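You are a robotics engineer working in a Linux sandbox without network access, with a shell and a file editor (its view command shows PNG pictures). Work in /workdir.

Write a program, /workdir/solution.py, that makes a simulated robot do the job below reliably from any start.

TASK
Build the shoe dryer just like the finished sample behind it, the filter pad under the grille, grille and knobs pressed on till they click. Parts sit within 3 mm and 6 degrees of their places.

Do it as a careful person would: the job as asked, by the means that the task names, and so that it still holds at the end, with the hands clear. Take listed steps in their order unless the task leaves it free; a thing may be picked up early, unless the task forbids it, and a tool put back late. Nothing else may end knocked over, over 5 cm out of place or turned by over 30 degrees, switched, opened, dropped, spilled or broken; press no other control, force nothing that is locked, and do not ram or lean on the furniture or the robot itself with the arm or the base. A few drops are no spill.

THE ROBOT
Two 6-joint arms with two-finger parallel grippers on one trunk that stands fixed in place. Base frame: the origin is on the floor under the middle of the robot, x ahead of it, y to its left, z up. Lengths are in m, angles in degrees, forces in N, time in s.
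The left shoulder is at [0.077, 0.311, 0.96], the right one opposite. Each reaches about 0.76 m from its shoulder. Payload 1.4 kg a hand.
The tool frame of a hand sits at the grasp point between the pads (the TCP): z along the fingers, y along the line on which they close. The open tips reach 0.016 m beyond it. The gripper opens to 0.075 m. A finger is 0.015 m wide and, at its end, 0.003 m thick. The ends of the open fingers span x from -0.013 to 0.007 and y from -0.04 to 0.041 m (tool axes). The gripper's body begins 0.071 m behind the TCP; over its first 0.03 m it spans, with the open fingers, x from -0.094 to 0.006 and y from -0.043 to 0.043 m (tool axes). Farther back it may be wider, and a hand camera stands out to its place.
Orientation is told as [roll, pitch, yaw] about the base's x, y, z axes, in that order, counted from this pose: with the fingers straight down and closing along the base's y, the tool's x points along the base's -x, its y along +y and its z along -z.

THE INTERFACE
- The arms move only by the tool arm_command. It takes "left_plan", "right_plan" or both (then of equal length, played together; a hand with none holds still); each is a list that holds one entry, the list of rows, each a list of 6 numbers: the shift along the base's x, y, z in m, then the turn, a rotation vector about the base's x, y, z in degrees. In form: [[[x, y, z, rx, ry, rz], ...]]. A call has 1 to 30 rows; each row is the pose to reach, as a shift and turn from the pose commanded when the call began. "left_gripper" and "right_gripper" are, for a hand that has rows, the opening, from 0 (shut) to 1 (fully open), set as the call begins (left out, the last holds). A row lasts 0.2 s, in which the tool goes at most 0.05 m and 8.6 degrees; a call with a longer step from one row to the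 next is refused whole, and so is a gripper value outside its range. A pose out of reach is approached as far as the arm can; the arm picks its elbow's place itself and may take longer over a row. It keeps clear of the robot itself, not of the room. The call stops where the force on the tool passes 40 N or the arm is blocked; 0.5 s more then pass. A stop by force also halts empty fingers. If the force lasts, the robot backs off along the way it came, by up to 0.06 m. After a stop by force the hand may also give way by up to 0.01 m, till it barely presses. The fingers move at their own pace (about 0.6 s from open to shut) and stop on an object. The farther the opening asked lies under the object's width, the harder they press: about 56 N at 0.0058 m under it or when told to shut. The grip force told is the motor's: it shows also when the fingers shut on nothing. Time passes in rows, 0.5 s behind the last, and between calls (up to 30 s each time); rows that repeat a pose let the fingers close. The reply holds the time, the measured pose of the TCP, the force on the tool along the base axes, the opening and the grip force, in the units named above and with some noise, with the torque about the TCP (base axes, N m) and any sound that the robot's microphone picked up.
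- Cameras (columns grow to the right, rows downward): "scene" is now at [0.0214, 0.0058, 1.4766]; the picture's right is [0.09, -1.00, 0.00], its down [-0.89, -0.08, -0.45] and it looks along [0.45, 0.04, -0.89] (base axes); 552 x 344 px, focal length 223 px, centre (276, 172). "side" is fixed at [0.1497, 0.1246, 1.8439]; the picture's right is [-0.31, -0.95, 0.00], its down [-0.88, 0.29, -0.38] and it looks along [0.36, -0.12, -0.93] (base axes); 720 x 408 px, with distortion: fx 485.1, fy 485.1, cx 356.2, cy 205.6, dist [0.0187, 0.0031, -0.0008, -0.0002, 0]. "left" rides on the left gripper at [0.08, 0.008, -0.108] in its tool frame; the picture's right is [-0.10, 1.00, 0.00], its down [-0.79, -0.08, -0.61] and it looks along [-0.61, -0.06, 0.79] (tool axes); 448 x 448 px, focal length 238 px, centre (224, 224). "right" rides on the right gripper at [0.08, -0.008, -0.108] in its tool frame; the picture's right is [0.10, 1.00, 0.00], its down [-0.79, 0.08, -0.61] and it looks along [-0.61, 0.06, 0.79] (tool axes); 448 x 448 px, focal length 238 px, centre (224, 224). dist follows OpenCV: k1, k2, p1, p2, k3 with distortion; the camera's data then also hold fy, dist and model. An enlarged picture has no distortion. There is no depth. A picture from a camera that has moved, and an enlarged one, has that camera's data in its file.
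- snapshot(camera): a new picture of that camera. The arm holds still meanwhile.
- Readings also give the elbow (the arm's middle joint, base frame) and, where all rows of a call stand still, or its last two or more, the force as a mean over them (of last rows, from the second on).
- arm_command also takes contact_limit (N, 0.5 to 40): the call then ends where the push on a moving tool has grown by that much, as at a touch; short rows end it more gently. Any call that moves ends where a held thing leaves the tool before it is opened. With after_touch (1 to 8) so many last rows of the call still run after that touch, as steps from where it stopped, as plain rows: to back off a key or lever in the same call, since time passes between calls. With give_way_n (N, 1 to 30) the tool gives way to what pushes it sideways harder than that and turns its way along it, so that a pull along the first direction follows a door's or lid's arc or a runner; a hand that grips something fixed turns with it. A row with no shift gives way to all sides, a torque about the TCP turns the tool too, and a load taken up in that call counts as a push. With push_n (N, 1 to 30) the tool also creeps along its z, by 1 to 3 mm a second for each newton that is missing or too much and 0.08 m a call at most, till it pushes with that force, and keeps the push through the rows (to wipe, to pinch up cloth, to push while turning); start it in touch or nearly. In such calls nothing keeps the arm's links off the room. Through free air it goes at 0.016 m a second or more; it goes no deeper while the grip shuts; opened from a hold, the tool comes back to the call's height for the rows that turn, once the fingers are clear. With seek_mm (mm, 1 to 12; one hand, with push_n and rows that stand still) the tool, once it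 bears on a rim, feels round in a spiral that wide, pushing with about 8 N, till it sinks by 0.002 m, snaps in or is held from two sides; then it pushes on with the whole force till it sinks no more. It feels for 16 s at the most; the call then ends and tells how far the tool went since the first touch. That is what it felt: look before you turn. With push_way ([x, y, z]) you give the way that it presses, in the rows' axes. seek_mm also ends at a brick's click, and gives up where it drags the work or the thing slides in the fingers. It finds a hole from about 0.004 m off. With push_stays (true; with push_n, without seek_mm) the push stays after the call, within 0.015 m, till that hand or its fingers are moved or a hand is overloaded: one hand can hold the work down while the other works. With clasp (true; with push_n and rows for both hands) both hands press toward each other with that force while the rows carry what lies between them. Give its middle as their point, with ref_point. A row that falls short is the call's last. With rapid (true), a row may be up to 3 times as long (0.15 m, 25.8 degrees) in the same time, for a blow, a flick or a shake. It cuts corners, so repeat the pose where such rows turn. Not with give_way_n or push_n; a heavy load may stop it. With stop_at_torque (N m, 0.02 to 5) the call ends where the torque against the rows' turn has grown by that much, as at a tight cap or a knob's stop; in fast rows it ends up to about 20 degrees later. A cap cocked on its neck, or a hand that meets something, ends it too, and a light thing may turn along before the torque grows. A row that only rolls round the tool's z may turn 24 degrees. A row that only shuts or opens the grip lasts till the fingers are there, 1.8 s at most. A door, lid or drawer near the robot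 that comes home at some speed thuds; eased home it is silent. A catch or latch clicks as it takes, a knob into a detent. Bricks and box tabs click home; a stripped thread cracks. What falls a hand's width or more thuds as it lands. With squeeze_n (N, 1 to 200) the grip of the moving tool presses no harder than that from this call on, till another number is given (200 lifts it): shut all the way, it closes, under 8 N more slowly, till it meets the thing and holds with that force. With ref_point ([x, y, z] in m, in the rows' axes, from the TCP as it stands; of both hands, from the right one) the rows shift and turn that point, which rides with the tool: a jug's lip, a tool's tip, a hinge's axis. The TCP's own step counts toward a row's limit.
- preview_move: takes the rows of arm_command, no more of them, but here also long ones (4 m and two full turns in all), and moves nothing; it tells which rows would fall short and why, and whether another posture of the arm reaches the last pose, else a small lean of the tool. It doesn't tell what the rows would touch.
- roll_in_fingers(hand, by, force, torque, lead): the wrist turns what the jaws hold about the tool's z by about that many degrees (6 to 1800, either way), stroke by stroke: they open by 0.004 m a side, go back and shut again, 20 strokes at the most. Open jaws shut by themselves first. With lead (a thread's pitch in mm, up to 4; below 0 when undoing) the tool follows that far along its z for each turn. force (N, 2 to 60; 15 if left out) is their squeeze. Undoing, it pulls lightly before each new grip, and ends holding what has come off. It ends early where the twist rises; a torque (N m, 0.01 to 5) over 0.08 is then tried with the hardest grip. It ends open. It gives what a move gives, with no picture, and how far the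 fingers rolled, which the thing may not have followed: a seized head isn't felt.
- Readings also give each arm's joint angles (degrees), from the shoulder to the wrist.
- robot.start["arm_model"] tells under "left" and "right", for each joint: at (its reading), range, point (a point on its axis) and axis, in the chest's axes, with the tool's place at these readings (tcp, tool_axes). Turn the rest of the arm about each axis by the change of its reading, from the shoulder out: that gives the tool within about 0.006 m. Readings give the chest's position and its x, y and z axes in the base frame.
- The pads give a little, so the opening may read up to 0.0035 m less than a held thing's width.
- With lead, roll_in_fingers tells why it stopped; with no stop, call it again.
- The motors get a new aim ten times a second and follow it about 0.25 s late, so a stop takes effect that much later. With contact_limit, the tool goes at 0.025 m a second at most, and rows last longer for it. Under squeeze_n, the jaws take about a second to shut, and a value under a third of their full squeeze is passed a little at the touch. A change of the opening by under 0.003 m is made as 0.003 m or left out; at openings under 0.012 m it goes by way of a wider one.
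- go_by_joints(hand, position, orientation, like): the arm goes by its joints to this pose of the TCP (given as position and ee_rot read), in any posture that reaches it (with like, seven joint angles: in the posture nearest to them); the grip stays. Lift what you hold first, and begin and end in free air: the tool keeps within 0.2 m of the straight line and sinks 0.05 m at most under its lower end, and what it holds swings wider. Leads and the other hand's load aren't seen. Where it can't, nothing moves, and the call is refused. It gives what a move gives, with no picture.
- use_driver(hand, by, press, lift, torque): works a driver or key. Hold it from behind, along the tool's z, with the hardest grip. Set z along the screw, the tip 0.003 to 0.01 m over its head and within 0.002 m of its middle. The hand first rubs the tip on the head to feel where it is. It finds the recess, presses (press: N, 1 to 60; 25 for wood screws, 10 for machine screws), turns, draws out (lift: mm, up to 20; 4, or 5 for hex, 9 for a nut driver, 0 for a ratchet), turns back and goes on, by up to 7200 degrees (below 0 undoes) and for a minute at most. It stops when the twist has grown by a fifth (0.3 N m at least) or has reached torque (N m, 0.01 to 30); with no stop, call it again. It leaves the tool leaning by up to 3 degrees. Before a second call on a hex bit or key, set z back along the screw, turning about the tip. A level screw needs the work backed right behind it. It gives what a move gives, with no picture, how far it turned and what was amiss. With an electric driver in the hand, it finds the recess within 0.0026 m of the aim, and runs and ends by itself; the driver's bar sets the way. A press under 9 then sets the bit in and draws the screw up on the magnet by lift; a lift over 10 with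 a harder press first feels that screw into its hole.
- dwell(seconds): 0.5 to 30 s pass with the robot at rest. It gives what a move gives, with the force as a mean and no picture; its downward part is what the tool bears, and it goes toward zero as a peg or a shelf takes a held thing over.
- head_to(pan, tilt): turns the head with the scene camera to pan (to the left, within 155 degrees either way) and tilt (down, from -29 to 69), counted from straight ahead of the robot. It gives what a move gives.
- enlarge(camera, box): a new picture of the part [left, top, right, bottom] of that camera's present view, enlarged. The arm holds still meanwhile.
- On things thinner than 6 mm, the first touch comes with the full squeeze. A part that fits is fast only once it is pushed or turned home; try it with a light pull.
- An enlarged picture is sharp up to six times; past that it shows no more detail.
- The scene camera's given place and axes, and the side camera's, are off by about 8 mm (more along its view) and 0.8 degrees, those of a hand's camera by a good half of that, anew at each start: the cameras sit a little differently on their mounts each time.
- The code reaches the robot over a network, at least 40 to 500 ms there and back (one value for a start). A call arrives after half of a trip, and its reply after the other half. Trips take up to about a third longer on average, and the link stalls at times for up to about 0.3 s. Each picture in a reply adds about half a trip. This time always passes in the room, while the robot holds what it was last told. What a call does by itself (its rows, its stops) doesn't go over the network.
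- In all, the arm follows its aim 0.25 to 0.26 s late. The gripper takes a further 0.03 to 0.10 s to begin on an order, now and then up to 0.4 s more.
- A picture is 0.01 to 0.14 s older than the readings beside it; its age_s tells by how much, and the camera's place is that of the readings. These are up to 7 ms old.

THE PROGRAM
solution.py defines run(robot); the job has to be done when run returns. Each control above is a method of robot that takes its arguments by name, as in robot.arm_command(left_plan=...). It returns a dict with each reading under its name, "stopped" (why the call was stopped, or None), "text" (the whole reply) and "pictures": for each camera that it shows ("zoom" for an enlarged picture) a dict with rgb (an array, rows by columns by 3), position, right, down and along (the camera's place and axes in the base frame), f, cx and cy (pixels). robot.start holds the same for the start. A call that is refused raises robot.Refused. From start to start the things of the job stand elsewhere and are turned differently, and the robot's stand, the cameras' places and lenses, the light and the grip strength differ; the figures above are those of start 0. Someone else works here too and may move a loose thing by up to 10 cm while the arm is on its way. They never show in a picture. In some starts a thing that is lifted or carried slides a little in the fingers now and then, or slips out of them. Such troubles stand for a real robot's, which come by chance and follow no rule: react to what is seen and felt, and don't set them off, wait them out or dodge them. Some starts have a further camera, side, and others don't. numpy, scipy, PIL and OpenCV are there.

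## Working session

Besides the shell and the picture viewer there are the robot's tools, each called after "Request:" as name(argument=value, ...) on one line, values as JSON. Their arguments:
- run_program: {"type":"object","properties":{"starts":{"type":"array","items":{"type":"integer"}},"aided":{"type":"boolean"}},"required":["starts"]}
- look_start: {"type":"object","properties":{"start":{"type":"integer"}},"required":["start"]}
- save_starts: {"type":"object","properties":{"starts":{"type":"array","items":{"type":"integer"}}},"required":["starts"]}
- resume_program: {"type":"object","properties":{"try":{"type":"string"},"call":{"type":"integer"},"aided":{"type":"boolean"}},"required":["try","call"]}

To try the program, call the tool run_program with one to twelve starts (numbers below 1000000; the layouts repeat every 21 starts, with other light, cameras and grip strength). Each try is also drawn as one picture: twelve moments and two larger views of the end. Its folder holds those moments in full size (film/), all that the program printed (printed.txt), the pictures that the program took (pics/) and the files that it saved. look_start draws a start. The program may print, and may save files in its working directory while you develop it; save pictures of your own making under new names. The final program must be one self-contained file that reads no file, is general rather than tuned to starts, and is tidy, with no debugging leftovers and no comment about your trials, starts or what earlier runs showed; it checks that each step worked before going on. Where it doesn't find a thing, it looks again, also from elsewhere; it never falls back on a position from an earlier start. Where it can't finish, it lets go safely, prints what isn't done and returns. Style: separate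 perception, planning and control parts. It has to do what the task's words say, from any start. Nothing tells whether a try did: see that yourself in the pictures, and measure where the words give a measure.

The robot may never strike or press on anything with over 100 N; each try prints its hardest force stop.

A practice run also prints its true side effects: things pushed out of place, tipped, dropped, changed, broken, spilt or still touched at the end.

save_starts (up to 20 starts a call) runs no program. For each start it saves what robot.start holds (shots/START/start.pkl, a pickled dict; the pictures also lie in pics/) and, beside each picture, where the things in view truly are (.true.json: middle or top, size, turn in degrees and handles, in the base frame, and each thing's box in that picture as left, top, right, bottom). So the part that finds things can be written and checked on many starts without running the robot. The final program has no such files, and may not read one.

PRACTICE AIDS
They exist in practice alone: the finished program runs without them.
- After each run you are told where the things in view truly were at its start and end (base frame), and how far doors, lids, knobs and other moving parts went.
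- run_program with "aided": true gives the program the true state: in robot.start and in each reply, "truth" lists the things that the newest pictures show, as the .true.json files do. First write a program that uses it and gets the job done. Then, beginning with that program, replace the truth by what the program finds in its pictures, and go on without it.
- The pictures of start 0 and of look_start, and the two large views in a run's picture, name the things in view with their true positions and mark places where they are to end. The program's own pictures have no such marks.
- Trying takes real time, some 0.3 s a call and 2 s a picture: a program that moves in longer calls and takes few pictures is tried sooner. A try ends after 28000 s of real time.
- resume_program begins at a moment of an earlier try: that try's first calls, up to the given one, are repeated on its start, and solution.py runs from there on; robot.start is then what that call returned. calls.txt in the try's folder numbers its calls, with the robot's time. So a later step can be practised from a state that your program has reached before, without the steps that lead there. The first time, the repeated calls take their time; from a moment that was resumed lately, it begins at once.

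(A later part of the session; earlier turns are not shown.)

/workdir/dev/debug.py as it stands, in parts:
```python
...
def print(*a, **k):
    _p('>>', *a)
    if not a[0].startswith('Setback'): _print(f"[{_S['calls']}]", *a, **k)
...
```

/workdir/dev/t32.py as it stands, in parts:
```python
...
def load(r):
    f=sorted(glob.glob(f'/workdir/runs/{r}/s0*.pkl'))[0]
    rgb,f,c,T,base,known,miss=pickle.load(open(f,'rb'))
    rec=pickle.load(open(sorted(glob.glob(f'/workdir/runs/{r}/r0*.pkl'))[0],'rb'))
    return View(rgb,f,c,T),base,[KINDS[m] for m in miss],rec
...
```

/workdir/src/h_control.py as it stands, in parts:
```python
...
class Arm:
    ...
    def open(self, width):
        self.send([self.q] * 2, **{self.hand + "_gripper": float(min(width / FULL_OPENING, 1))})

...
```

View /workdir/v/a.png

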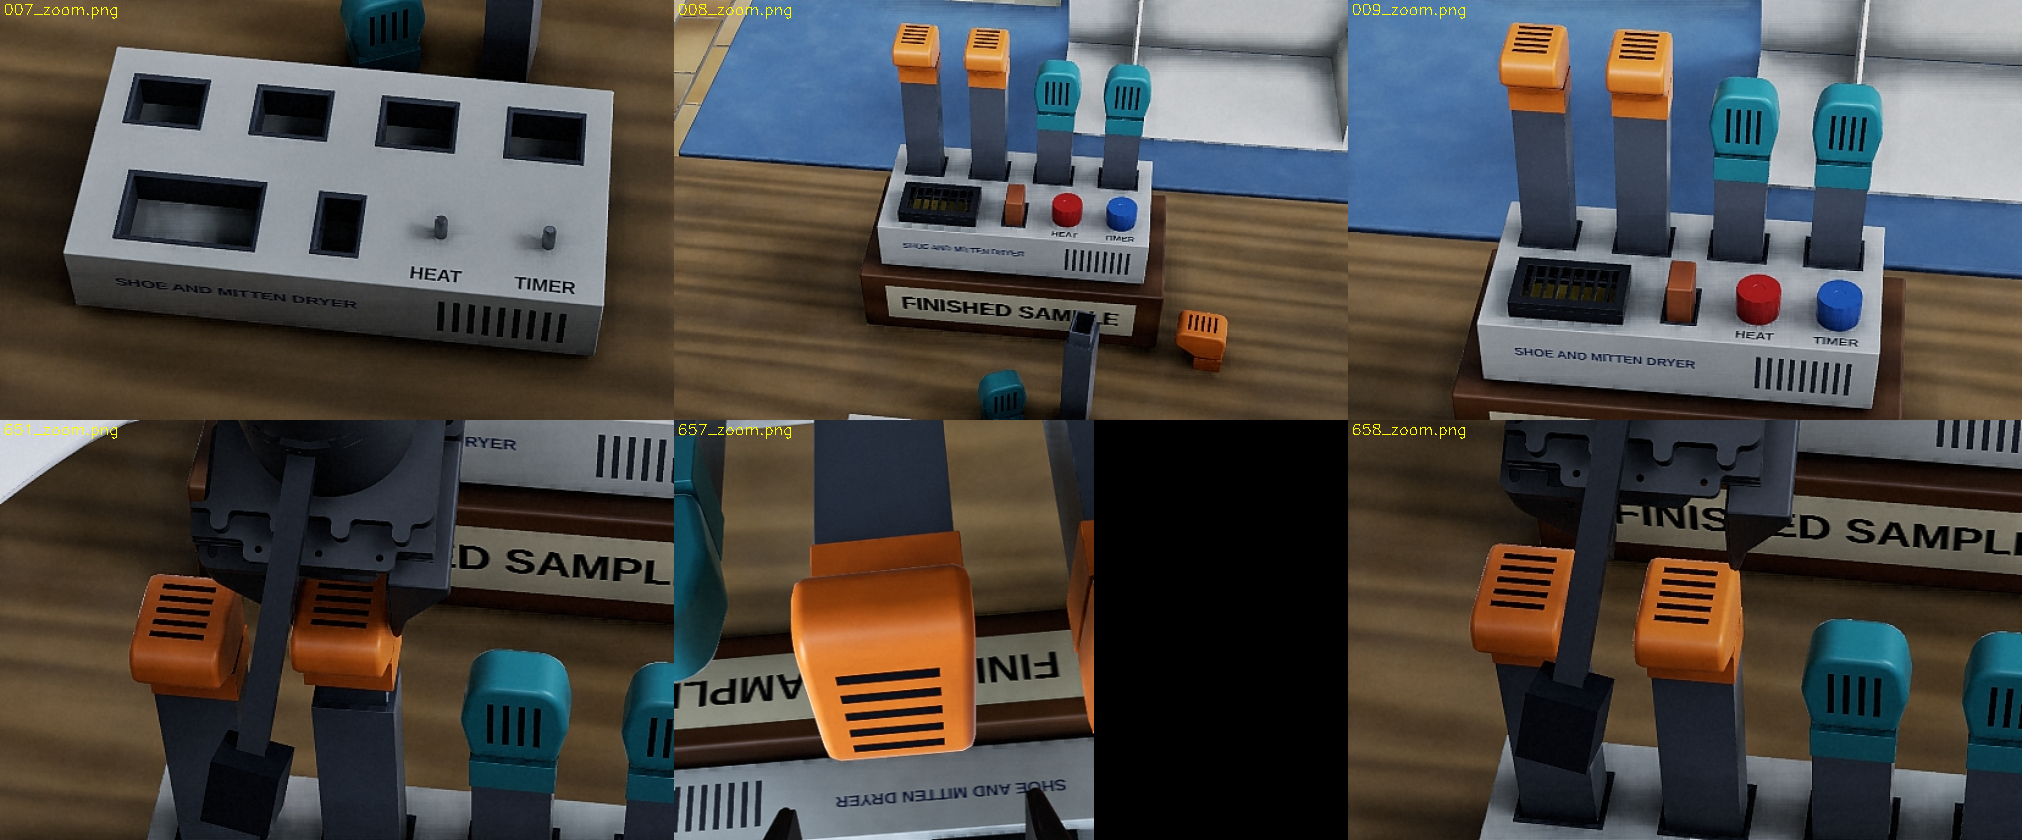

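```bash
cd /workdir && python3 - <<'E'
import cv2, numpy as np, glob
rows=[]
for s in (219,212,216,223):
    fs=sorted(glob.glob(f'runs/054_start{s}/pics/*_zoom.png'))
    im=cv2.imread(fs[2]); h,w=im.shape[:2]
    hsv=cv2.cvtColor(im,cv2.COLOR_BGR2HSV)
    m=((hsv[...,0]<4)|(hsv[...,0]>174))&(hsv[...,1]>170)&(hsv[...,2]>90)
    n,l,st,c=cv2.connectedComponentsWithStats(m.astype(np.uint8)); k=1+st[1:,4].argmax(); x,y=c[k].astype(int)
    crop=im[max(y-50,0):y+50,max(x-50,0):x+150]
    rows.append(cv2.resize(crop,(800,400),interpolation=cv2.INTER_CUBIC))
cv2.imwrite('v/a.png',np.vstack([np.hstack(rows[:2]),np.hstack(rows[2:])]))
E
grep -n -i 'knob' shots/0/pics/*scene*.true.json | head; python3 - <<'E'
import json,glob
f=glob.glob('/workdir/shots/*/pics/*scene*.true.json')[0]; print(f)
d=json.load(open(f))
for t in (d if isinstance(d,list) else d.get('things',d)):
    if 'knob' in str(t): print(t)
E
```

```text
1:{"time_s": 0.0, "things": [{"name": "long duct", "centre": [0.531, 0.485, 0.807], "size": [0.032, 0.024, 0.134], "yaw": 52.0, "tilt": 0, "foot_top_z": [0.74, 0.874], "box": [144, 106, 169, 137]}, {"name": "long duct", "centre": [0.343, -0.328, 0.807], "size": [0.032, 0.024, 0.134], "yaw": -67.0, "tilt": 0, "foot_top_z": [0.74, 0.874], "box": [369, 174, 398, 198]}, {"name": "short duct", "centre": [0.517, 0.231, 0.787], "size": [0.032, 0.024, 0.094], "yaw": -39.0, "tilt": 0, "foot_top_z": [0.74, 0.834], "box": [217, 123, 232, 145]}, {"name": "short duct", "centre": [0.558, -0.366, 0.787], "size": [0.032, 0.024, 0.094], "yaw": 82.0, "tilt": 0, "foot_top_z": [0.74, 0.834], "box": [374, 127, 393, 147]}, {"name": "shoe nozzle", "centre": [0.549, -0.191, 0.763], "size": [0.034, 0.047, 0.046], "yaw": 82.0, "tilt": 0, "foot_top_z": [0.74, 0.786], "box": [329, 131, 342,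 148]}, {"name": "shoe nozzle", "centre": [0.576, 0.348, 0.763], "size": [0.034, 0.047, 0.046], "yaw": 89.0, "tilt": 0, "foot_top_z": [0.74, 0.786], "box": [193, 115, 205, 131]}, {"name": "mitten nozzle", "centre": [0.627, 0.24, 0.769], "size": [0.042, 0.026, 0.058], "yaw": 59.0, "tilt": 0, "foot_top_z": [0.74, 0.798], "box": [222, 107, 235, 123]}, {"name": "mitten nozzle", "centre": [0.472, -0.196, 0.769], "size": [0.042, 0.026, 0.058], "yaw": 73.0, "tilt": 0, "foot_top_z": [0.74, 0.798], "box": [331, 148, 345, 163]}, {"name": "filter pad", "centre": [0.395, -0.033, 0.749], "size": [0.06, 0.032, 0.018], "yaw": -42.0, "tilt": 0, "foot_top_z": [0.74, 0.758], "box": [283, 164, 301, 181]}, {"name": "cedar block", "centre": [0.61, -0.271, 0.762], "size": [0.016, 0.028, 0.045], "yaw": 17.0, "tilt": 0, "foot_top_z": [0.74, 0.785], "box": [349, 123, 361, 133]}, {"name": "filter grille", "centre": [0.384, 0.065, 0.746], "size": [0.072, 0.044, 0.012], "yaw": -172.0, "tilt": 0, "foot_top_z": [0.74, 0.752], "box": [259, 164, 271, 183]}, {"name": "heat knob", "centre": [0.375, 0.139, 0.749], "size": [0.028, 0.028, 0.018], "yaw": -58.0, "tilt": 0, "foot_top_z": [0.74, 0.758], "box": [240, 169, 248, 178]}, {"name": "timer knob", "centre": [0.339, -0.163, 0.749], "size": [0.028, 0.028, 0.018], "yaw": -98.0, "tilt": 0, "foot_top_z": [0.74, 0.758], "box": [324, 186, 333, 195]}]}
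/workdir/shots/3/pics/000_scene.true.json
{'name': 'heat knob', 'centre': [0.129, 0.666, 0.749], 'size': [0.028, 0.028, 0.018], 'yaw': -23.0, 'tilt': 0, 'foot_top_z': [0.74, 0.758]}
{'name': 'timer knob', 'centre': [0.555, 0.044, 0.749], 'size': [0.028, 0.028, 0.018], 'yaw': 83.0, 'tilt': 0, 'foot_top_z': [0.74, 0.758]}
```

View /workdir/v/a.png

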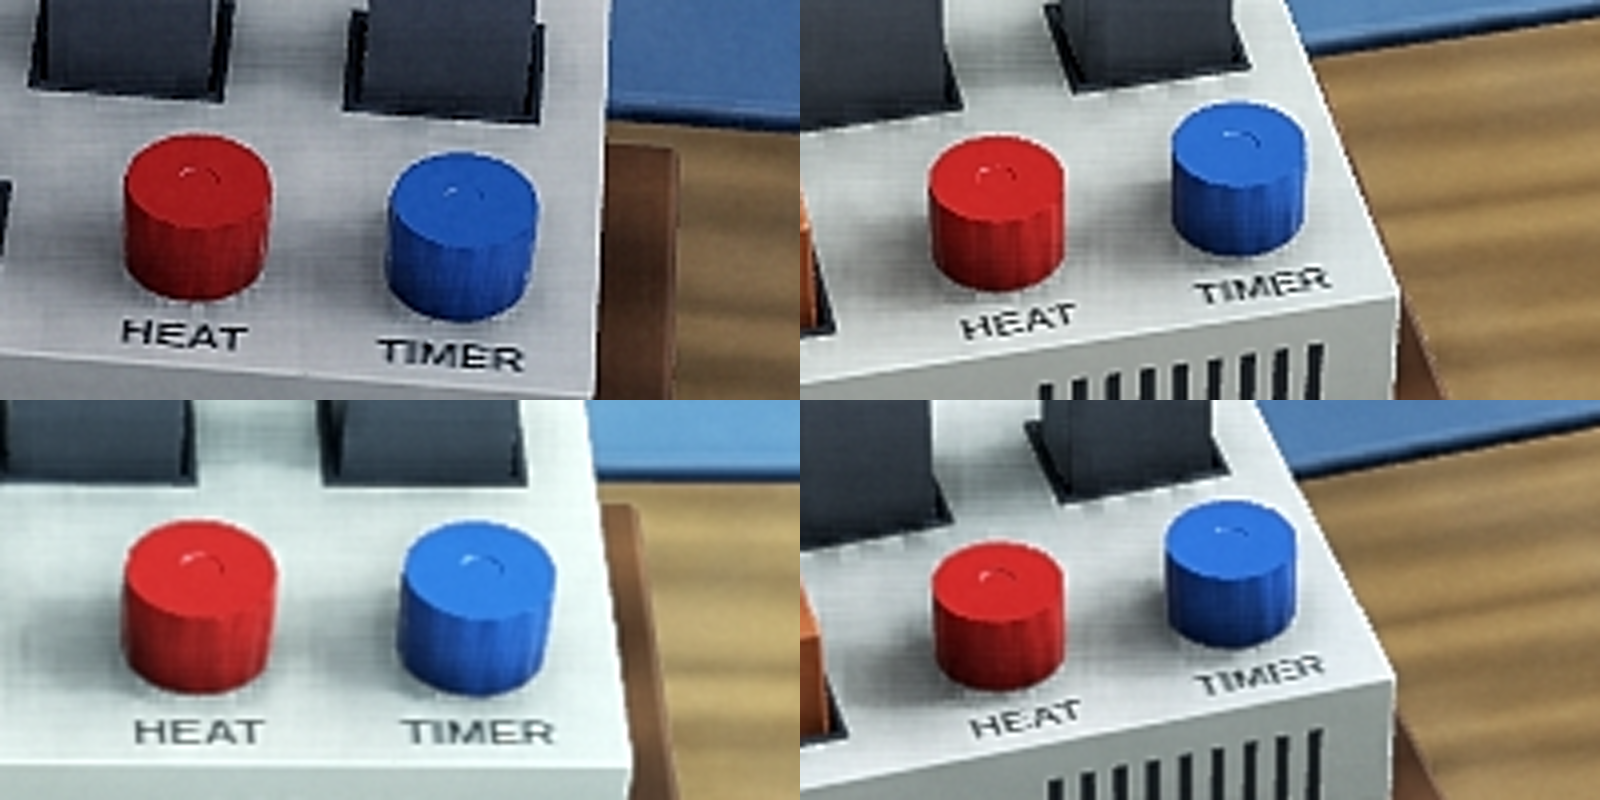

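Request:
run_program(starts=[224,225,226,227,228,229,230,231,232,245,248,255], aided=false)

```text
start 224: the program ran to its end; ended at 1207 s after 632 calls; force stops 0; side effects: none; picture: runs/055_start224/film.png
truly, at the start (base frame, m): long duct middle [0.534, 0.258, 0.807], turned 27.0 degrees; long duct middle [0.492, -0.115, 0.807], turned -114.0 degrees; short duct middle [0.756, 0.151, 0.787], turned -85.0 degrees; short duct middle [0.47, -0.047, 0.787], turned 48.0 degrees; shoe nozzle middle [0.783, -0.239, 0.763], turned -56.0 degrees; shoe nozzle middle [0.563, 0.149, 0.763], turned -175.0 degrees; mitten nozzle middle [0.578, 0.38, 0.769], turned 163.0 degrees; mitten nozzle middle [0.693, -0.255, 0.769], turned -91.0 degrees; filter pad middle [0.47, -0.193, 0.749], turned 143.0 degrees; cedar block middle [0.544, -0.346, 0.762], turned 106.0 degrees; filter grille middle [0.461, 0.044, 0.746], turned -21.0 degrees; heat knob middle [0.519, 0.329, 0.749], turned 29.0 degrees; timer knob middle [0.533, -0.419, 0.749], turned -145.0 degrees
truly, at the end (base frame, m): long duct middle [0.65, 0.073, 0.837], turned 90.0 degrees; long duct middle [0.65, 0.011, 0.837], turned -90.0 degrees; short duct middle [0.65, -0.113, 0.817], turned -90.0 degrees; short duct middle [0.65, -0.051, 0.817], turned 90.0 degrees; shoe nozzle middle [0.863, -0.211, 0.755], turned -21.0 degrees; shoe nozzle middle [0.64, 0.072, 0.913], turned -90.0 degrees; mitten nozzle middle [0.65, -0.051, 0.879], turned 91.0 degrees; mitten nozzle middle [0.65, -0.112, 0.879], turned -91.0 degrees; filter pad middle [0.588, 0.049, 0.779], turned 90.0 degrees; cedar block middle [0.588, -0.02, 0.792], turned 90.0 degrees; filter grille middle [0.588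, 0.05, 0.796], turned 90.0 degrees; heat knob middle [0.588, -0.068, 0.8], turned 29.0 degrees; timer knob middle [0.588, -0.118, 0.8], turned -26.0 degrees
Setback: the shoe nozzle isn't where it was.
Not done: shoe nozzle.

start 225: the program ran to its end; ended at 834 s after 556 calls; force stops 0; side effects: none; picture: runs/055_start225/film.png
truly, at the start (base frame, m): long duct middle [0.631, 0.383, 0.807], turned -52.0 degrees; long duct middle [0.561, -0.24, 0.807], turned -28.0 degrees; short duct middle [0.672, 0.113, 0.787], turned 39.0 degrees; short duct middle [0.675, -0.197, 0.787], turned -27.0 degrees; shoe nozzle middle [0.476, -0.346, 0.763], turned -78.0 degrees; shoe nozzle middle [0.492, 0.373, 0.763], turned 20.0 degrees; mitten nozzle middle [0.522, 0.152, 0.769], turned -141.0 degrees; mitten nozzle middle [0.569, -0.392, 0.769], turned 144.0 degrees; filter pad middle [0.392, -0.036, 0.749], turned -123.0 degrees; cedar block middle [0.456, -0.227, 0.762], turned -14.0 degrees; filter grille middle [0.367, 0.069, 0.746], turned -170.0 degrees; heat knob middle [0.478, 0.24, 0.749], turned 95.0 degrees; timer knob middle [0.375, -0.335, 0.749], turned 60.0 degrees; dryer base middle [0.52, -0.02, 0.771], turned -90.0 degrees
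truly, at the end (base frame, m): long duct middle [0.55, 0.073, 0.837], turned -90.0 degrees; long duct middle [0.55, 0.011, 0.837], turned -90.0 degrees; short duct middle [0.55, -0.113, 0.817], turned 90.0 degrees; short duct middle [0.55, -0.051, 0.817], turned -90.0 degrees; shoe nozzle middle [0.54, 0.073, 0.913], turned -90.0 degrees; shoe nozzle middle [0.54, 0.011, 0.913], turned -90.0 degrees; mitten nozzle middle [0.551, -0.113, 0.879], turned -90.0 degrees; mitten nozzle middle [0.55, -0.051, 0.879], turned 90.0 degrees; filter pad middle [0.488, 0.05, 0.779], turned -90.0 degrees; cedar block middle [0.488, -0.02, 0.792], turned -90.0 degrees; filter grille middle [0.488, 0.05, 0.796], turned 90.0 degrees; heat knob middle [0.488, -0.068, 0.8], turned 50.0 degrees; timer knob middle [0.488, -0.118, 0.8], turned 15.0 degrees
The shoe dryer is built.

start 226: the program ran to its end; ended at 1053 s after 602 calls; force stops 0; side effects: none; picture: runs/055_start226/film.png
truly, at the start (base frame, m): long duct middle [0.549, 0.128, 0.807], turned 30.0 degrees; long duct middle [0.639, -0.51, 0.807], turned -121.0 degrees; short duct middle [0.453, 0.276, 0.787], turned -87.0 degrees; short duct middle [0.351, -0.107, 0.787], turned 172.0 degrees; shoe nozzle middle [0.316, -0.26, 0.763], turned -123.0 degrees; shoe nozzle middle [0.595, 0.278, 0.763], turned -150.0 degrees; mitten nozzle middle [0.481, 0.187, 0.769], turned 155.0 degrees; mitten nozzle middle [0.541, -0.44, 0.769], turned 151.0 degrees; filter pad middle [0.451, -0.349, 0.749], turned 43.0 degrees; cedar block middle [0.374, -0.168, 0.762], turned -61.0 degrees; filter grille middle [0.379, 0.025, 0.746], turned 166.0 degrees; heat knob middle [0.393, 0.108, 0.749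], turned 42.0 degrees; timer knob middle [0.408, -0.467, 0.749], turned 104.0 degrees; dryer base middle [0.52, -0.12, 0.771], turned -90.0 degrees
truly, at the end (base frame, m): long duct middle [0.55, -0.027, 0.837], turned 90.0 degrees; long duct middle [0.55, -0.089, 0.837], turned -90.0 degrees; short duct middle [0.55, -0.213, 0.817], turned -90.0 degrees; short duct middle [0.55, -0.151, 0.817], turned 90.0 degrees; shoe nozzle middle [0.54, -0.089, 0.913], turned -90.0 degrees; shoe nozzle middle [0.539, -0.027, 0.913], turned -91.0 degrees; mitten nozzle middle [0.55, -0.213, 0.879], turned 90.0 degrees; mitten nozzle middle [0.551, -0.15, 0.879], turned 90.0 degrees; filter pad middle [0.488, -0.05, 0.779], turned 90.0 degrees; cedar block middle [0.488, -0.12, 0.792], turned 90.0 degrees; filter grille middle [0.488, -0.05, 0.796], turned -90.0 degrees; heat knob middle [0.488, -0.168, 0.8], turned -121.0 degrees; timer knob middle [0.488, -0.218, 0.8], turned 105.0 degrees
The shoe dryer is built.

start 227: the program ran to its end; ended at 1058 s after 644 calls; force stops 0; side effects: none; picture: runs/055_start227/film.png
truly, at the start (base frame, m): long duct middle [0.612, 0.058, 0.807], turned -87.0 degrees; long duct middle [0.615, -0.287, 0.807], turned -121.0 degrees; short duct middle [0.53, 0.336, 0.787], turned 65.0 degrees; short duct middle [0.469, -0.186, 0.787], turned -25.0 degrees; shoe nozzle middle [0.542, -0.217, 0.763], turned 120.0 degrees; shoe nozzle middle [0.457, 0.324, 0.763], turned 143.0 degrees; mitten nozzle middle [0.634, 0.265, 0.769], turned -123.0 degrees; mitten nozzle middle [0.518, -0.29, 0.769], turned -162.0 degrees; filter pad middle [0.412, -0.068, 0.749], turned -62.0 degrees; cedar block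 middle [0.548, -0.083, 0.762], turned 93.0 degrees; filter grille middle [0.394, 0.168, 0.746], turned 62.0 degrees; heat knob middle [0.37, 0.307, 0.749], turned -97.0 degrees; timer knob middle [0.36, -0.146, 0.749], turned -156.0 degrees; dryer base middle [0.52, 0.08, 0.771], turned -90.0 degrees
truly, at the end (base frame, m): long duct middle [0.55, 0.173, 0.837], turned -90.0 degrees; long duct middle [0.55, 0.111, 0.837], turned -90.0 degrees; short duct middle [0.55, 0.049, 0.817], turned 90.0 degrees; short duct middle [0.55, -0.013, 0.817], turned -90.0 degrees; shoe nozzle middle [0.54, 0.112, 0.913], turned -90.0 degrees; shoe nozzle middle [0.54, 0.173, 0.913], turned -90.0 degrees; mitten nozzle middle [0.551, 0.048, 0.879], turned -90.0 degrees; mitten nozzle middle [0.549, -0.013, 0.879], turned -90.0 degrees; filter pad middle [0.488, 0.15, 0.779], turned 90.0 degrees; cedar block middle [0.488, 0.08, 0.792], turned 90.0 degrees; filter grille middle [0.488, 0.15, 0.796], turned 90.0 degrees; heat knob middle [0.488, 0.032, 0.8], turned -143.0 degrees; timer knob middle [0.488, -0.018, 0.8], turned -139.0 degrees
The shoe dryer is built.

start 228: the program ran to its end; ended at 1140 s after 736 calls; force stops 0; side effects: none; picture: runs/055_start228/film.png
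truly, at the start (base frame, m): long duct middle [0.632, 0.155, 0.807], turned 64.0 degrees; long duct middle [0.601, -0.333, 0.807], turned 10.0 degrees; short duct middle [0.484, 0.102, 0.787], turned 101.0 degrees; short duct middle [0.676, -0.176, 0.787], turned 137.0 degrees; shoe nozzle middle [0.33, -0.204, 0.763], turned -125.0 degrees; shoe nozzle middle [0.558, 0.173, 0.763], turned 95.0 degrees; mitten nozzle middle [0.676, 0.217, 0.769], turned 15.0 degrees; mitten nozzle middle [0.398, -0.143, 0.769], turned 80.0 degrees; filter pad middle [0.354, -0.295, 0.749], turned -132.0 degrees; cedar block middle [0.505, -0.563, 0.762], turned 139.0 degrees; filter grille middle [0.354, 0.019, 0.746], turned 139.0 degrees; heat knob middle [0.434, 0.086, 0.749], turned 178.0 degrees; timer knob middle [0.431, -0.389, 0.749], turned 68.0 degrees; dryer base middle [0.52, -0.12, 0.771], turned -90.0 degrees; folded football shirt middle [0.475, 0.757, 0.791], turned -90.0 degrees; folded football shirt middle [0.47, 0.758, 0.771], turned -89.0 degrees
truly, at the end (base frame, m): long duct middle [0.55, -0.027, 0.837], turned -90.0 degrees; long duct middle [0.55, -0.089, 0.837], turned 90.0 degrees; short duct middle [0.55, -0.151, 0.817], turned 90.0 degrees; short duct middle [0.55, -0.213, 0.817], turned 90.0 degrees; shoe nozzle middle [0.54, -0.027, 0.913], turned -90.0 degrees; shoe nozzle middle [0.54, -0.089, 0.913], turned -91.0 degrees; mitten nozzle middle [0.551, -0.212, 0.879], turned -90.0 degrees; mitten nozzle middle [0.551, -0.151, 0.879], turned 90.0 degrees; filter pad middle [0.487, -0.049, 0.779], turned -90.0 degrees; cedar block middle [0.488, -0.12, 0.792], turned -90.0 degrees; filter grille middle [0.488, -0.05, 0.796], turned -90.0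 degrees; heat knob middle [0.488, -0.168, 0.8], turned 89.0 degrees; timer knob middle [0.488, -0.218, 0.8], turned -22.0 degrees
Setback: the shoe nozzle has shifted too far in the fingers.
The shoe dryer is built.

start 229: the program ran to its end; ended at 1025 s after 658 calls; force stops 0; side effects: none; picture: runs/055_start229/film.png
truly, at the start (base frame, m): long duct middle [0.602, 0.316, 0.807], turned -62.0 degrees; long duct middle [0.394, -0.269, 0.807], turned 79.0 degrees; short duct middle [0.383, 0.442, 0.787], turned 164.0 degrees; short duct middle [0.556, -0.325, 0.787], turned -70.0 degrees; shoe nozzle middle [0.349, -0.193, 0.763], turned 156.0 degrees; shoe nozzle middle [0.337, 0.201, 0.763], turned -60.0 degrees; mitten nozzle middle [0.514, 0.395, 0.769], turned -14.0 degrees; mitten nozzle middle [0.507, -0.2, 0.769], turned 19.0 degrees; filter pad middle [0.441, -0.18, 0.749], turned 107.0 degrees; cedar block middle [0.634, -0.249, 0.762], turned -173.0 degrees; filter grille middle [0.351, 0.108, 0.746], turned -92.0 degrees; heat knob middle [0.399, 0.263, 0.749], turned 116.0 degrees; timer knob middle [0.506, -0.416, 0.749], turned -53.0 degrees
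truly, at the end (base frame, m): long duct middle [0.55, 0.123, 0.837], turned -90.0 degrees; long duct middle [0.55, 0.061, 0.837], turned 90.0 degrees; short duct middle [0.55, -0.063, 0.817], turned 90.0 degrees; short duct middle [0.55, -0.001, 0.817], turned -90.0 degrees; shoe nozzle middle [0.54, 0.123, 0.913], turned -92.0 degrees; shoe nozzle middle [0.539, 0.061, 0.913], turned -90.0 degrees; mitten nozzle middle [0.55, -0.002, 0.879], turned -90.0 degrees; mitten nozzle middle [0.55, -0.063, 0.879], turned 90.0 degrees; filter pad middle [0.488, 0.1, 0.779], turned -90.0 degrees; cedar block middle [0.488, 0.03, 0.792], turned -91.0 degrees; filter grille middle [0.488, 0.1, 0.796], turned -90.0 degrees; heat knob middle [0.488, -0.018, 0.8], turned 102.0 degrees; timer knob middle [0.488, -0.068, 0.8], turned -110.0 degrees
Setback: the filter pad has shifted too far in the fingers.
Setback: the shoe nozzle isn't where it was.
The shoe dryer is built.

start 230: the program ran to its end; ended at 1333 s after 651 calls; force stops 0; side effects: none; picture: runs/055_start230/film.png
truly, at the start (base frame, m): long duct middle [0.645, 0.45, 0.807], turned -34.0 degrees; long duct middle [0.552, -0.156, 0.807], turned -38.0 degrees; short duct middle [0.481, 0.43, 0.787], turned -169.0 degrees; short duct middle [0.688, 0.082, 0.787], turned 39.0 degrees; shoe nozzle middle [0.551, -0.021, 0.763], turned -12.0 degrees; shoe nozzle middle [0.399, 0.219, 0.763], turned 109.0 degrees; mitten nozzle middle [0.416, 0.292, 0.769], turned -14.0 degrees; mitten nozzle middle [0.671, -0.15, 0.769], turned -67.0 degrees; filter pad middle [0.375, 0.099, 0.749], turned 132.0 degrees; cedar block middle [0.477, -0.071, 0.762], turned 77.0 degrees; filter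 grille middle [0.355, 0.399, 0.746], turned -19.0 degrees; heat knob middle [0.398, 0.496, 0.749], turned -73.0 degrees; timer knob middle [0.412, -0.128, 0.749], turned -111.0 degrees; dryer base middle [0.52, 0.18, 0.771], turned -90.0 degrees
truly, at the end (base frame, m): long duct middle [0.55, 0.273, 0.837], turned -90.0 degrees; long duct middle [0.55, 0.211, 0.837], turned -90.0 degrees; short duct middle [0.55, 0.149, 0.817], turned 90.0 degrees; short duct middle [0.55, 0.087, 0.817], turned 90.0 degrees; shoe nozzle middle [0.54, 0.212, 0.913], turned -90.0 degrees; shoe nozzle middle [0.54, 0.273, 0.913], turned -90.0 degrees; mitten nozzle middle [0.55, 0.149, 0.879], turned -90.0 degrees; mitten nozzle middle [0.551, 0.086, 0.879], turned -89.0 degrees; filter pad middle [0.488, 0.25, 0.779], turned 90.0 degrees; cedar block middle [0.488, 0.18, 0.792], turned 90.0 degrees; filter grille middle [0.488, 0.25, 0.796], turned -90.0 degrees; heat knob middle [0.488, 0.132, 0.8], turned -89.0 degrees; timer knob middle [0.488, 0.082, 0.8], turned -129.0 degrees
Setback: the filter pad isn't where it was.
The shoe dryer is built.

start 231: the program ran to its end; ended at 1070 s after 677 calls; force stops 0; side effects: none; picture: runs/055_start231/film.png
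truly, at the start (base frame, m): long duct middle [0.531, 0.485, 0.807], turned 52.0 degrees; long duct middle [0.343, -0.328, 0.807], turned -67.0 degrees; short duct middle [0.517, 0.231, 0.787], turned -39.0 degrees; short duct middle [0.558, -0.366, 0.787], turned 82.0 degrees; shoe nozzle middle [0.549, -0.191, 0.763], turned 82.0 degrees; shoe nozzle middle [0.576, 0.348, 0.763], turned 89.0 degrees; mitten nozzle middle [0.627, 0.24, 0.769], turned 59.0 degrees; mitten nozzle middle [0.472, -0.196, 0.769], turned 73.0 degrees; filter pad middle [0.395, -0.033, 0.749], turned -42.0 degrees; cedar block middle [0.61, -0.271, 0.762], turned 17.0 degrees; filter grille middle [0.384, 0.065, 0.746], turned -172.0 degrees; heat knob middle [0.375, 0.139, 0.749], turned -58.0 degrees; timer knob middle [0.339, -0.163, 0.749], turned -98.0 degrees; dryer base middle [0.52, 0.03, 0.771], turned -90.0 degrees
truly, at the end (base frame, m): long duct middle [0.55, 0.123, 0.837], turned 90.0 degrees; long duct middle [0.55, 0.061, 0.837], turned -90.0 degrees; short duct middle [0.55, -0.063, 0.817], turned -90.0 degrees; short duct middle [0.55, -0.001, 0.817], turned 90.0 degrees; shoe nozzle middle [0.54, 0.123, 0.913], turned -90.0 degrees; shoe nozzle middle [0.54, 0.061, 0.913], turned -90.0 degrees; mitten nozzle middle [0.55, -0.064, 0.879], turned 90.0 degrees; mitten nozzle middle [0.55, -0.001, 0.879], turned 91.0 degrees; filter pad middle [0.488, 0.099, 0.779], turned 90.0 degrees; cedar block middle [0.488, 0.03, 0.792], turned 90.0 degrees; filter grille middle [0.488, 0.1, 0.796], turned 90.0 degrees; heat knob middle [0.488, -0.018, 0.8], turned 61.0 degrees; timer knob middle [0.488, -0.068, 0.8], turned 95.0 degrees
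The shoe dryer is built.

start 232: the program ran to its end; ended at 1496 s after 782 calls; force stops 0; side effects: none; picture: runs/055_start232/film.png
truly, at the start (base frame, m): long duct middle [0.731, -0.032, 0.807], turned 176.0 degrees; long duct middle [0.5, -0.426, 0.807], turned 123.0 degrees; short duct middle [0.516, 0.075, 0.787], turned 144.0 degrees; short duct middle [0.575, -0.4, 0.787], turned -18.0 degrees; shoe nozzle middle [0.4, -0.144, 0.763], turned 53.0 degrees; shoe nozzle middle [0.628, 0.01, 0.763], turned 89.0 degrees; mitten nozzle middle [0.532, 0.223, 0.769], turned 91.0 degrees; mitten nozzle middle [0.512, -0.517, 0.769], turned 162.0 degrees; filter pad middle [0.499, -0.353, 0.749], turned -103.0 degrees; cedar block middle [0.441, -0.204, 0.762], turned -100.0 degrees; filter grille middle [0.424, -0.032, 0.746], turned -158.0 degrees; heat knob middle [0.47, 0.166, 0.749], turned -86.0 degrees; timer knob middle [0.428, -0.33, 0.749], turned 34.0 degrees; dryer base middle [0.57, -0.17, 0.771], turned -90.0 degrees; folded football shirt middle [0.525, 0.707, 0.791], turned -90.0 degrees; folded football shirt middle [0.52, 0.708, 0.771], turned -89.0 degrees
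truly, at the end (base frame, m): long duct middle [0.6, -0.139, 0.837], turned -90.0 degrees; long duct middle [0.6, -0.077, 0.837], turned 90.0 degrees; short duct middle [0.6, -0.201, 0.817], turned 90.0 degrees; short duct middle [0.6, -0.263, 0.817], turned -90.0 degrees; shoe nozzle middle [0.59, -0.076, 0.913], turned -90.0 degrees; shoe nozzle middle [0.59, -0.139, 0.913], turned -90.0 degrees; mitten nozzle middle [0.601, -0.262, 0.879], turned 90.0 degrees; mitten nozzle middle [0.601, -0.2, 0.879], turned -90.0 degrees; filter pad middle [0.538, -0.1, 0.779], turned 90.0 degrees; cedar block middle [0.538, -0.17, 0.792], turned -89.0 degrees; filter grille middle [0.538, -0.1, 0.796], turned 90.0 degrees; heat knob middle [0.538, -0.218, 0.8], turned 140.0 degrees; timer knob middle [0.538, -0.268, 0.8], turned -54.0 degrees
The shoe dryer is built.

start 245: the program ran to its end; ended at 1345 s after 731 calls; force stops 0; side effects: none; picture: runs/055_start245/film.png
truly, at the start (base frame, m): long duct middle [0.534, 0.258, 0.807], turned 27.0 degrees; long duct middle [0.492, -0.115, 0.807], turned -114.0 degrees; short duct middle [0.756, 0.151, 0.787], turned -85.0 degrees; short duct middle [0.47, -0.047, 0.787], turned 48.0 degrees; shoe nozzle middle [0.783, -0.239, 0.763], turned -56.0 degrees; shoe nozzle middle [0.563, 0.149, 0.763], turned -175.0 degrees; mitten nozzle middle [0.578, 0.38, 0.769], turned 163.0 degrees; mitten nozzle middle [0.693, -0.255, 0.769], turned -91.0 degrees; filter pad middle [0.47, -0.193, 0.749], turned 143.0 degrees; cedar block middle [0.544, -0.346, 0.762], turned 106.0 degrees; filter grille middle [0.461, 0.044, 0.746], turned -21.0 degrees; heat knob middle [0.519, 0.329, 0.749],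 turned 29.0 degrees; timer knob middle [0.533, -0.419, 0.749], turned -145.0 degrees
truly, at the end (base frame, m): long duct middle [0.65, 0.073, 0.837], turned 90.0 degrees; long duct middle [0.65, 0.011, 0.837], turned -90.0 degrees; short duct middle [0.65, -0.113, 0.817], turned -90.0 degrees; short duct middle [0.65, -0.051, 0.817], turned 90.0 degrees; shoe nozzle middle [0.64, 0.011, 0.913], turned -90.0 degrees; shoe nozzle middle [0.64, 0.073, 0.913], turned -90.0 degrees; mitten nozzle middle [0.65, -0.05, 0.879], turned 90.0 degrees; mitten nozzle middle [0.651, -0.112, 0.879], turned -90.0 degrees; filter pad middle [0.588, 0.05, 0.779], turned 91.0 degrees; cedar block middle [0.589, -0.02, 0.792], turned 90.0 degrees; filter grille middle [0.588, 0.05, 0.796], turned 90.0 degrees; heat knob middle [0.588, -0.068, 0.8], turned 29.0 degrees; timer knob middle [0.588, -0.118, 0.8], turned -100.0 degrees
The shoe dryer is built.

start 248: the program ran to its end; ended at 1239 s after 711 calls; force stops 0; side effects: none; picture: runs/055_start248/film.png
truly, at the start (base frame, m): long duct middle [0.612, 0.058, 0.807], turned -87.0 degrees; long duct middle [0.615, -0.287, 0.807], turned -121.0 degrees; short duct middle [0.53, 0.336, 0.787], turned 65.0 degrees; short duct middle [0.469, -0.186, 0.787], turned -25.0 degrees; shoe nozzle middle [0.542, -0.217, 0.763], turned 120.0 degrees; shoe nozzle middle [0.457, 0.324, 0.763], turned 143.0 degrees; mitten nozzle middle [0.634, 0.265, 0.769], turned -123.0 degrees; mitten nozzle middle [0.518, -0.29, 0.769], turned -162.0 degrees; filter pad middle [0.412, -0.068, 0.749], turned -62.0 degrees; cedar block middle [0.548, -0.083, 0.762], turned 93.0 degrees; filter grille middle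 [0.394, 0.168, 0.746], turned 62.0 degrees; heat knob middle [0.37, 0.307, 0.749], turned -97.0 degrees; timer knob middle [0.36, -0.146, 0.749], turned -156.0 degrees; dryer base middle [0.52, 0.08, 0.771], turned -90.0 degrees
truly, at the end (base frame, m): long duct middle [0.55, 0.173, 0.837], turned -90.0 degrees; long duct middle [0.55, 0.111, 0.837], turned -90.0 degrees; short duct middle [0.55, 0.049, 0.817], turned 90.0 degrees; short duct middle [0.55, -0.013, 0.817], turned -90.0 degrees; shoe nozzle middle [0.54, 0.111, 0.913], turned -90.0 degrees; shoe nozzle middle [0.54, 0.173, 0.913], turned -90.0 degrees; mitten nozzle middle [0.551, 0.048, 0.879], turned -90.0 degrees; mitten nozzle middle [0.55, -0.012, 0.879], turned -90.0 degrees; filter pad middle [0.488, 0.15, 0.779], turned -89.0 degrees; cedar block middle [0.488, 0.08, 0.792], turned 90.0 degrees; filter grille middle [0.488, 0.15, 0.796], turned 90.0 degrees; heat knob middle [0.488, 0.032, 0.8], turned -142.0 degrees; timer knob middle [0.488, -0.018, 0.8], turned -139.0 degrees
Setback: the filter pad has shifted too far in the fingers.
Setback: the filter pad isn't where it was.
Setback: the filter pad has shifted too far in the fingers.
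The shoe dryer is built.

start 255: the program ran to its end; ended at 1112 s after 540 calls; force stops 0; side effects: none; picture: runs/055_start255/film.png
truly, at the start (base frame, m): long duct middle [0.352, 0.632, 0.807], turned -75.0 degrees; long duct middle [0.431, 0.295, 0.807], turned 52.0 degrees; short duct middle [0.307, 0.584, 0.787], turned -113.0 degrees; short duct middle [0.579, 0.231, 0.787], turned -157.0 degrees; shoe nozzle middle [0.603, 0.516, 0.763], turned -144.0 degrees; shoe nozzle middle [0.189, 0.635, 0.763], turned -51.0 degrees; mitten nozzle middle [0.527, 0.506, 0.769], turned 113.0 degrees; mitten nozzle middle [0.655, 0.237, 0.769], turned -39.0 degrees; filter pad middle [0.484, 0.238, 0.749], turned 161.0 degrees; cedar block middle [0.75, 0.187, 0.762], turned -84.0 degrees; filter grille middle [0.33, 0.353, 0.746], turned -175.0 degrees; heat knob middle [0.128, 0.666, 0.749], turned -23.0 degrees; timer knob middle [0.555, 0.044, 0.749], turned 83.0 degrees; dryer base middle [0.417, 0.46, 0.771], turned -45.0 degrees
truly, at the end (base frame, m): long duct middle [0.417, 0.503, 0.837], turned -45.0 degrees; long duct middle [0.373, 0.547, 0.837], turned 135.0 degrees; short duct middle [0.504, 0.415, 0.817], turned 135.0 degrees; short duct middle [0.46, 0.459, 0.817], turned 135.0 degrees; shoe nozzle middle [0.409, 0.495, 0.913], turned -45.0 degrees; shoe nozzle middle [0.366, 0.539, 0.913], turned -45.0 degrees; mitten nozzle middle [0.46, 0.459, 0.879], turned -45.0 degrees; mitten nozzle middle [0.505, 0.416, 0.879], turned -45.0 degrees; filter pad middle [0.345, 0.487, 0.779], turned -45.0 degrees; cedar block middle [0.395, 0.437, 0.792], turned -45.0 degrees; filter grille middle [0.345, 0.486,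 0.796], turned 135.0 degrees; heat knob middle [0.429, 0.403, 0.8], turned 128.0 degrees; timer knob middle [0.464, 0.368, 0.8], turned 55.0 degrees
The shoe dryer is built.
```

```bash
cd /workdir && cat runs/055_start224/printed.txt; tail -70 runs/055_start224/calls.txt | awk '{printf "%s:%s:%s ", $1,$2,substr($4,1,3)}'; echo; ls runs/055_start224/pics | grep -v json | tail -50 | tr '\n' ' '
```

```text
Setback: the shoe nozzle isn't where it was.
Not done: shoe nozzle.
563:1083.8:sna 564:1084.2:enl 565:1084.6:enl 566:1087.3:arm 567:1089.7:arm 568:1092.0:arm 569:1094.4:arm 570:1094.7:sna 571:1095.1:enl 572:1095.5:enl 573:1098.6:arm 574:1099.7:arm 575:1100.9:arm 576:1104.1:arm 577:1104.4:sna 578:1104.8:enl 579:1105.3:enl 580:1112.4:arm 581:1113.5:arm 582:1113.9:enl 583:1114.3:enl 584:1116.4:arm 585:1123.0:arm 586:1123.2:enl 587:1126.0:arm 588:1128.3:arm 589:1128.6:enl 590:1131.1:arm 591:1132.8:arm 592:1133.1:enl 593:1141.2:arm 594:1142.2:arm 595:1142.5:sna 596:1142.9:enl 597:1143.3:enl 598:1145.8:arm 599:1148.2:arm 600:1148.5:sna 601:1148.9:enl 602:1149.2:enl 603:1152.0:arm 604:1153.2:arm 605:1154.5:arm 606:1156.7:arm 607:1157.0:sna 608:1157.4:enl 609:1157.8:enl 610:1164.8:arm 611:1165.1:enl 612:1165.5:enl 613:1168.2:arm 614:1174.4:arm 615:1174.7:enl 616:1176.3:arm 617:1178.6:arm 618:1184.5:arm 619:1184.8:enl 620:1185.2:enl 621:1187.1:enl 622:1192.9:arm 623:1193.2:enl 624:1201.5:arm 625:1201.9:enl 626:1202.3:enl 627:1203.3:enl 628:1203.7:enl 629:1204.7:enl 630:1205.1:enl 631:1206.0:enl 632:1206.4:enl 
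587_zoom.png 589_zoom.png 590_zoom.png 595_zoom.png 598_zoom.png 601_zoom.png 603_left.png 604_zoom.png 605_zoom.png 610_left.png 611_zoom.png 612_zoom.png 618_left.png 619_zoom.png 620_zoom.png 626_left.png 627_zoom.png 628_zoom.png 633_left.png 634_zoom.png 635_zoom.png 638_zoom.png 639_zoom.png 642_zoom.png 645_zoom.png 648_zoom.png 651_left.png 652_zoom.png 653_zoom.png 656_left.png 657_zoom.png 658_zoom.png 664_left.png 665_zoom.png 666_zoom.png 668_zoom.png 669_zoom.png 672_zoom.png 676_zoom.png 677_zoom.png 678_zoom.png 680_zoom.png 682_zoom.png 683_zoom.png 684_zoom.png 685_zoom.png 686_zoom.png 687_zoom.png 688_zoom.png 689_zoom.png 
```

View /workdir/runs/055_start224/film.png

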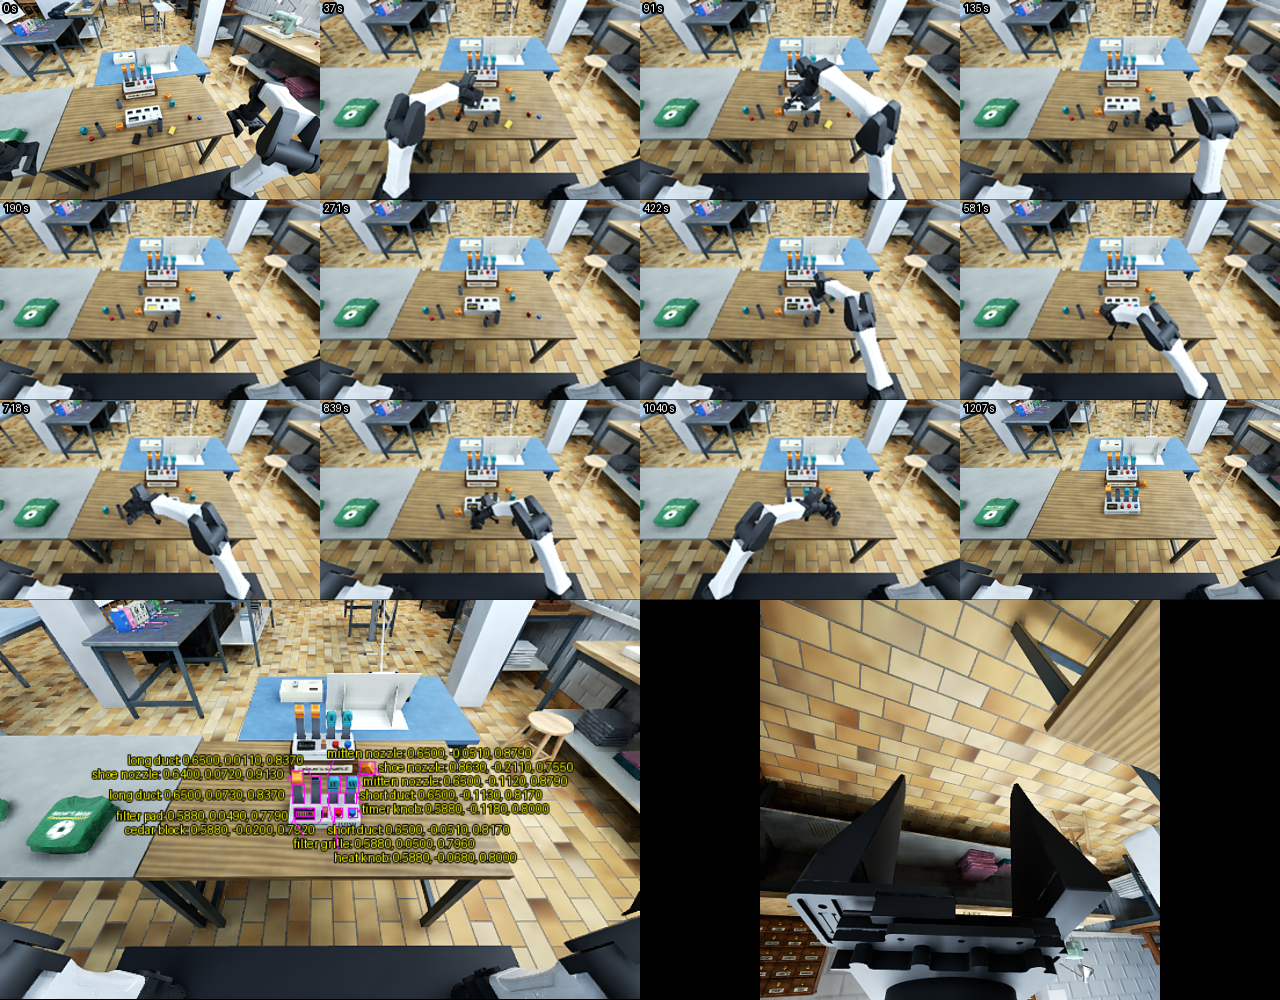

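```bash
cd /workdir && awk '$2>520 && $2<730 {printf "%s:%s:%s ", $1,$2,substr($4,1,3)}' runs/055_start224/calls.txt; echo; cat runs/055_start224/pics/$(ls runs/055_start224/pics | grep zoom.json | sed -n 100p); echo; python3 - <<'E'
import json,glob
for f in sorted(glob.glob('runs/055_start224/pics/*.json')):
    d=json.load(open(f)); n=f.split('/')[-1]
    if 300<int(n[:3])<420:
        p=d.get('position'); a=d.get('along')
        if p:
            t=(0.76-p[2])/a[2]; print(n[:-5], [round(p[i]+t*a[i],2) for i in range(2)], 'head' if p[2]>1.3 else 'hand', end=' | ')
E
```

```text
261:520.6:arm 262:523.0:arm 263:523.2:sna 264:523.6:enl 265:524.0:enl 266:526.7:arm 267:529.1:arm 268:531.5:arm 269:533.9:arm 270:534.1:sna 271:534.5:enl 272:534.9:enl 273:537.7:arm 274:540.0:arm 275:542.4:arm 276:544.8:arm 277:547.2:arm 278:547.5:sna 279:548.0:enl 280:548.4:enl 281:551.5:arm 282:552.6:arm 283:554.0:arm 284:556.4:arm 285:556.7:sna 286:557.1:enl 287:557.5:enl 288:564.2:arm 289:564.5:enl 290:564.9:enl 291:567.8:arm 292:574.4:arm 293:574.7:enl 294:577.9:arm 295:580.3:arm 296:580.6:enl 297:583.2:arm 298:585.0:arm 299:585.3:enl 300:590.6:arm 301:590.9:sna 302:591.3:enl 303:591.7:enl 304:594.2:arm 305:596.7:arm 306:599.0:arm 307:599.4:sna 308:599.8:enl 309:600.2:enl 310:602.9:arm 311:605.3:arm 312:605.5:sna 313:605.9:enl 314:606.3:enl 315:609.4:arm 316:610.5:arm 317:611.8:arm 318:614.8:arm 319:615.1:sna 320:615.6:enl 321:616.0:enl 322:623.1:arm 323:624.2:arm 324:624.5:enl 325:625.0:enl 326:627.9:arm 327:635.0:arm 328:636.4:arm 329:636.7:enl 330:639.7:arm 331:642.1:arm 332:642.4:enl 333:644.6:arm 334:646.4:arm 335:646.6:enl 336:654.7:arm 337:654.9:enl 338:657.5:arm 339:659.2:arm 340:660.6:arm 341:663.2:arm 342:669.2:arm 343:669.5:enl 344:669.9:enl 345:673.2:arm 346:679.6:arm 347:679.9:enl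 348:683.3:arm 349:685.7:arm 350:686.0:enl 351:688.2:arm 352:690.0:arm 353:690.3:enl 354:694.0:arm 355:694.3:enl 356:696.7:arm 357:698.6:arm 358:700.1:arm 359:703.2:arm 360:707.9:arm 361:708.1:enl 362:708.5:enl 363:711.1:arm 364:717.9:arm 365:720.1:arm 366:720.3:enl 367:723.6:arm 368:726.0:arm 369:726.3:enl 370:728.5:arm 
{"position": [0.3957, -0.0781, 0.9451], "right": [0.3114, 0.95, -0.0237], "down": [0.6155, -0.1826, 0.7668], "along": [0.7241, -0.2534, -0.6415], "f": 459.8, "cx": 217.6, "cy": 237.3, "age_s": 0.02}
304_right [0.98, 0.0] hand | 305_zoom [0.97, 0.0] hand | 307_zoom [0.67, -0.0] head | 312_right [0.97, 0.0] hand | 313_zoom [0.97, 0.0] hand | 314_zoom [0.67, -0.0] head | 320_right [0.98, 0.0] hand | 321_zoom [0.98, 0.0] hand | 322_zoom [0.67, -0.0] head | 328_right [1.0, 0.0] hand | 329_zoom [1.0, 0.0] hand | 330_zoom [0.67, -0.0] head | 332_zoom [0.67, -0.0] head | 333_zoom [0.67, -0.0] head | 336_zoom [15.82, -12.2] hand | 339_zoom [14.11, -10.74] hand | 343_zoom [11.53, -8.7] hand | 345_right [-7.61, -0.26] hand | 346_zoom [-7.61, -0.26] hand | 347_zoom [0.67, -0.0] head | 351_right [-4.04, -0.18] hand | 352_zoom [-4.05, -0.18] hand | 353_zoom [0.67, -0.0] head | 356_right [-3.74, -0.18] hand | 357_zoom [-3.74, -0.18] hand | 358_zoom [0.67, -0.0] head | 364_right [-6.31, -0.29] hand | 365_zoom [-6.35, -0.29] hand | 366_zoom [0.67, -0.0] head | 369_zoom [0.67, -0.0] head | 370_zoom [0.67, -0.0] head | 374_zoom [0.4, 0.34] hand | 377_zoom [0.61, 0.24] hand | 381_zoom [0.54, 0.27] hand | 383_zoom [0.24, 0.08] hand | 389_zoom [0.67, -0.0] head | 390_zoom [0.67, -0.0] head | 394_zoom [0.67, -0.16] hand | 397_zoom [0.59, -0.14] hand | 400_zoom [0.6, -0.15] hand | 402_zoom [0.53, -0.35] hand | 408_zoom [0.67, -0.0] head | 409_zoom [0.67, -0.0] head | 414_zoom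 [1.24, 1.56] hand | 417_zoom [0.78, 0.75] hand | 
```

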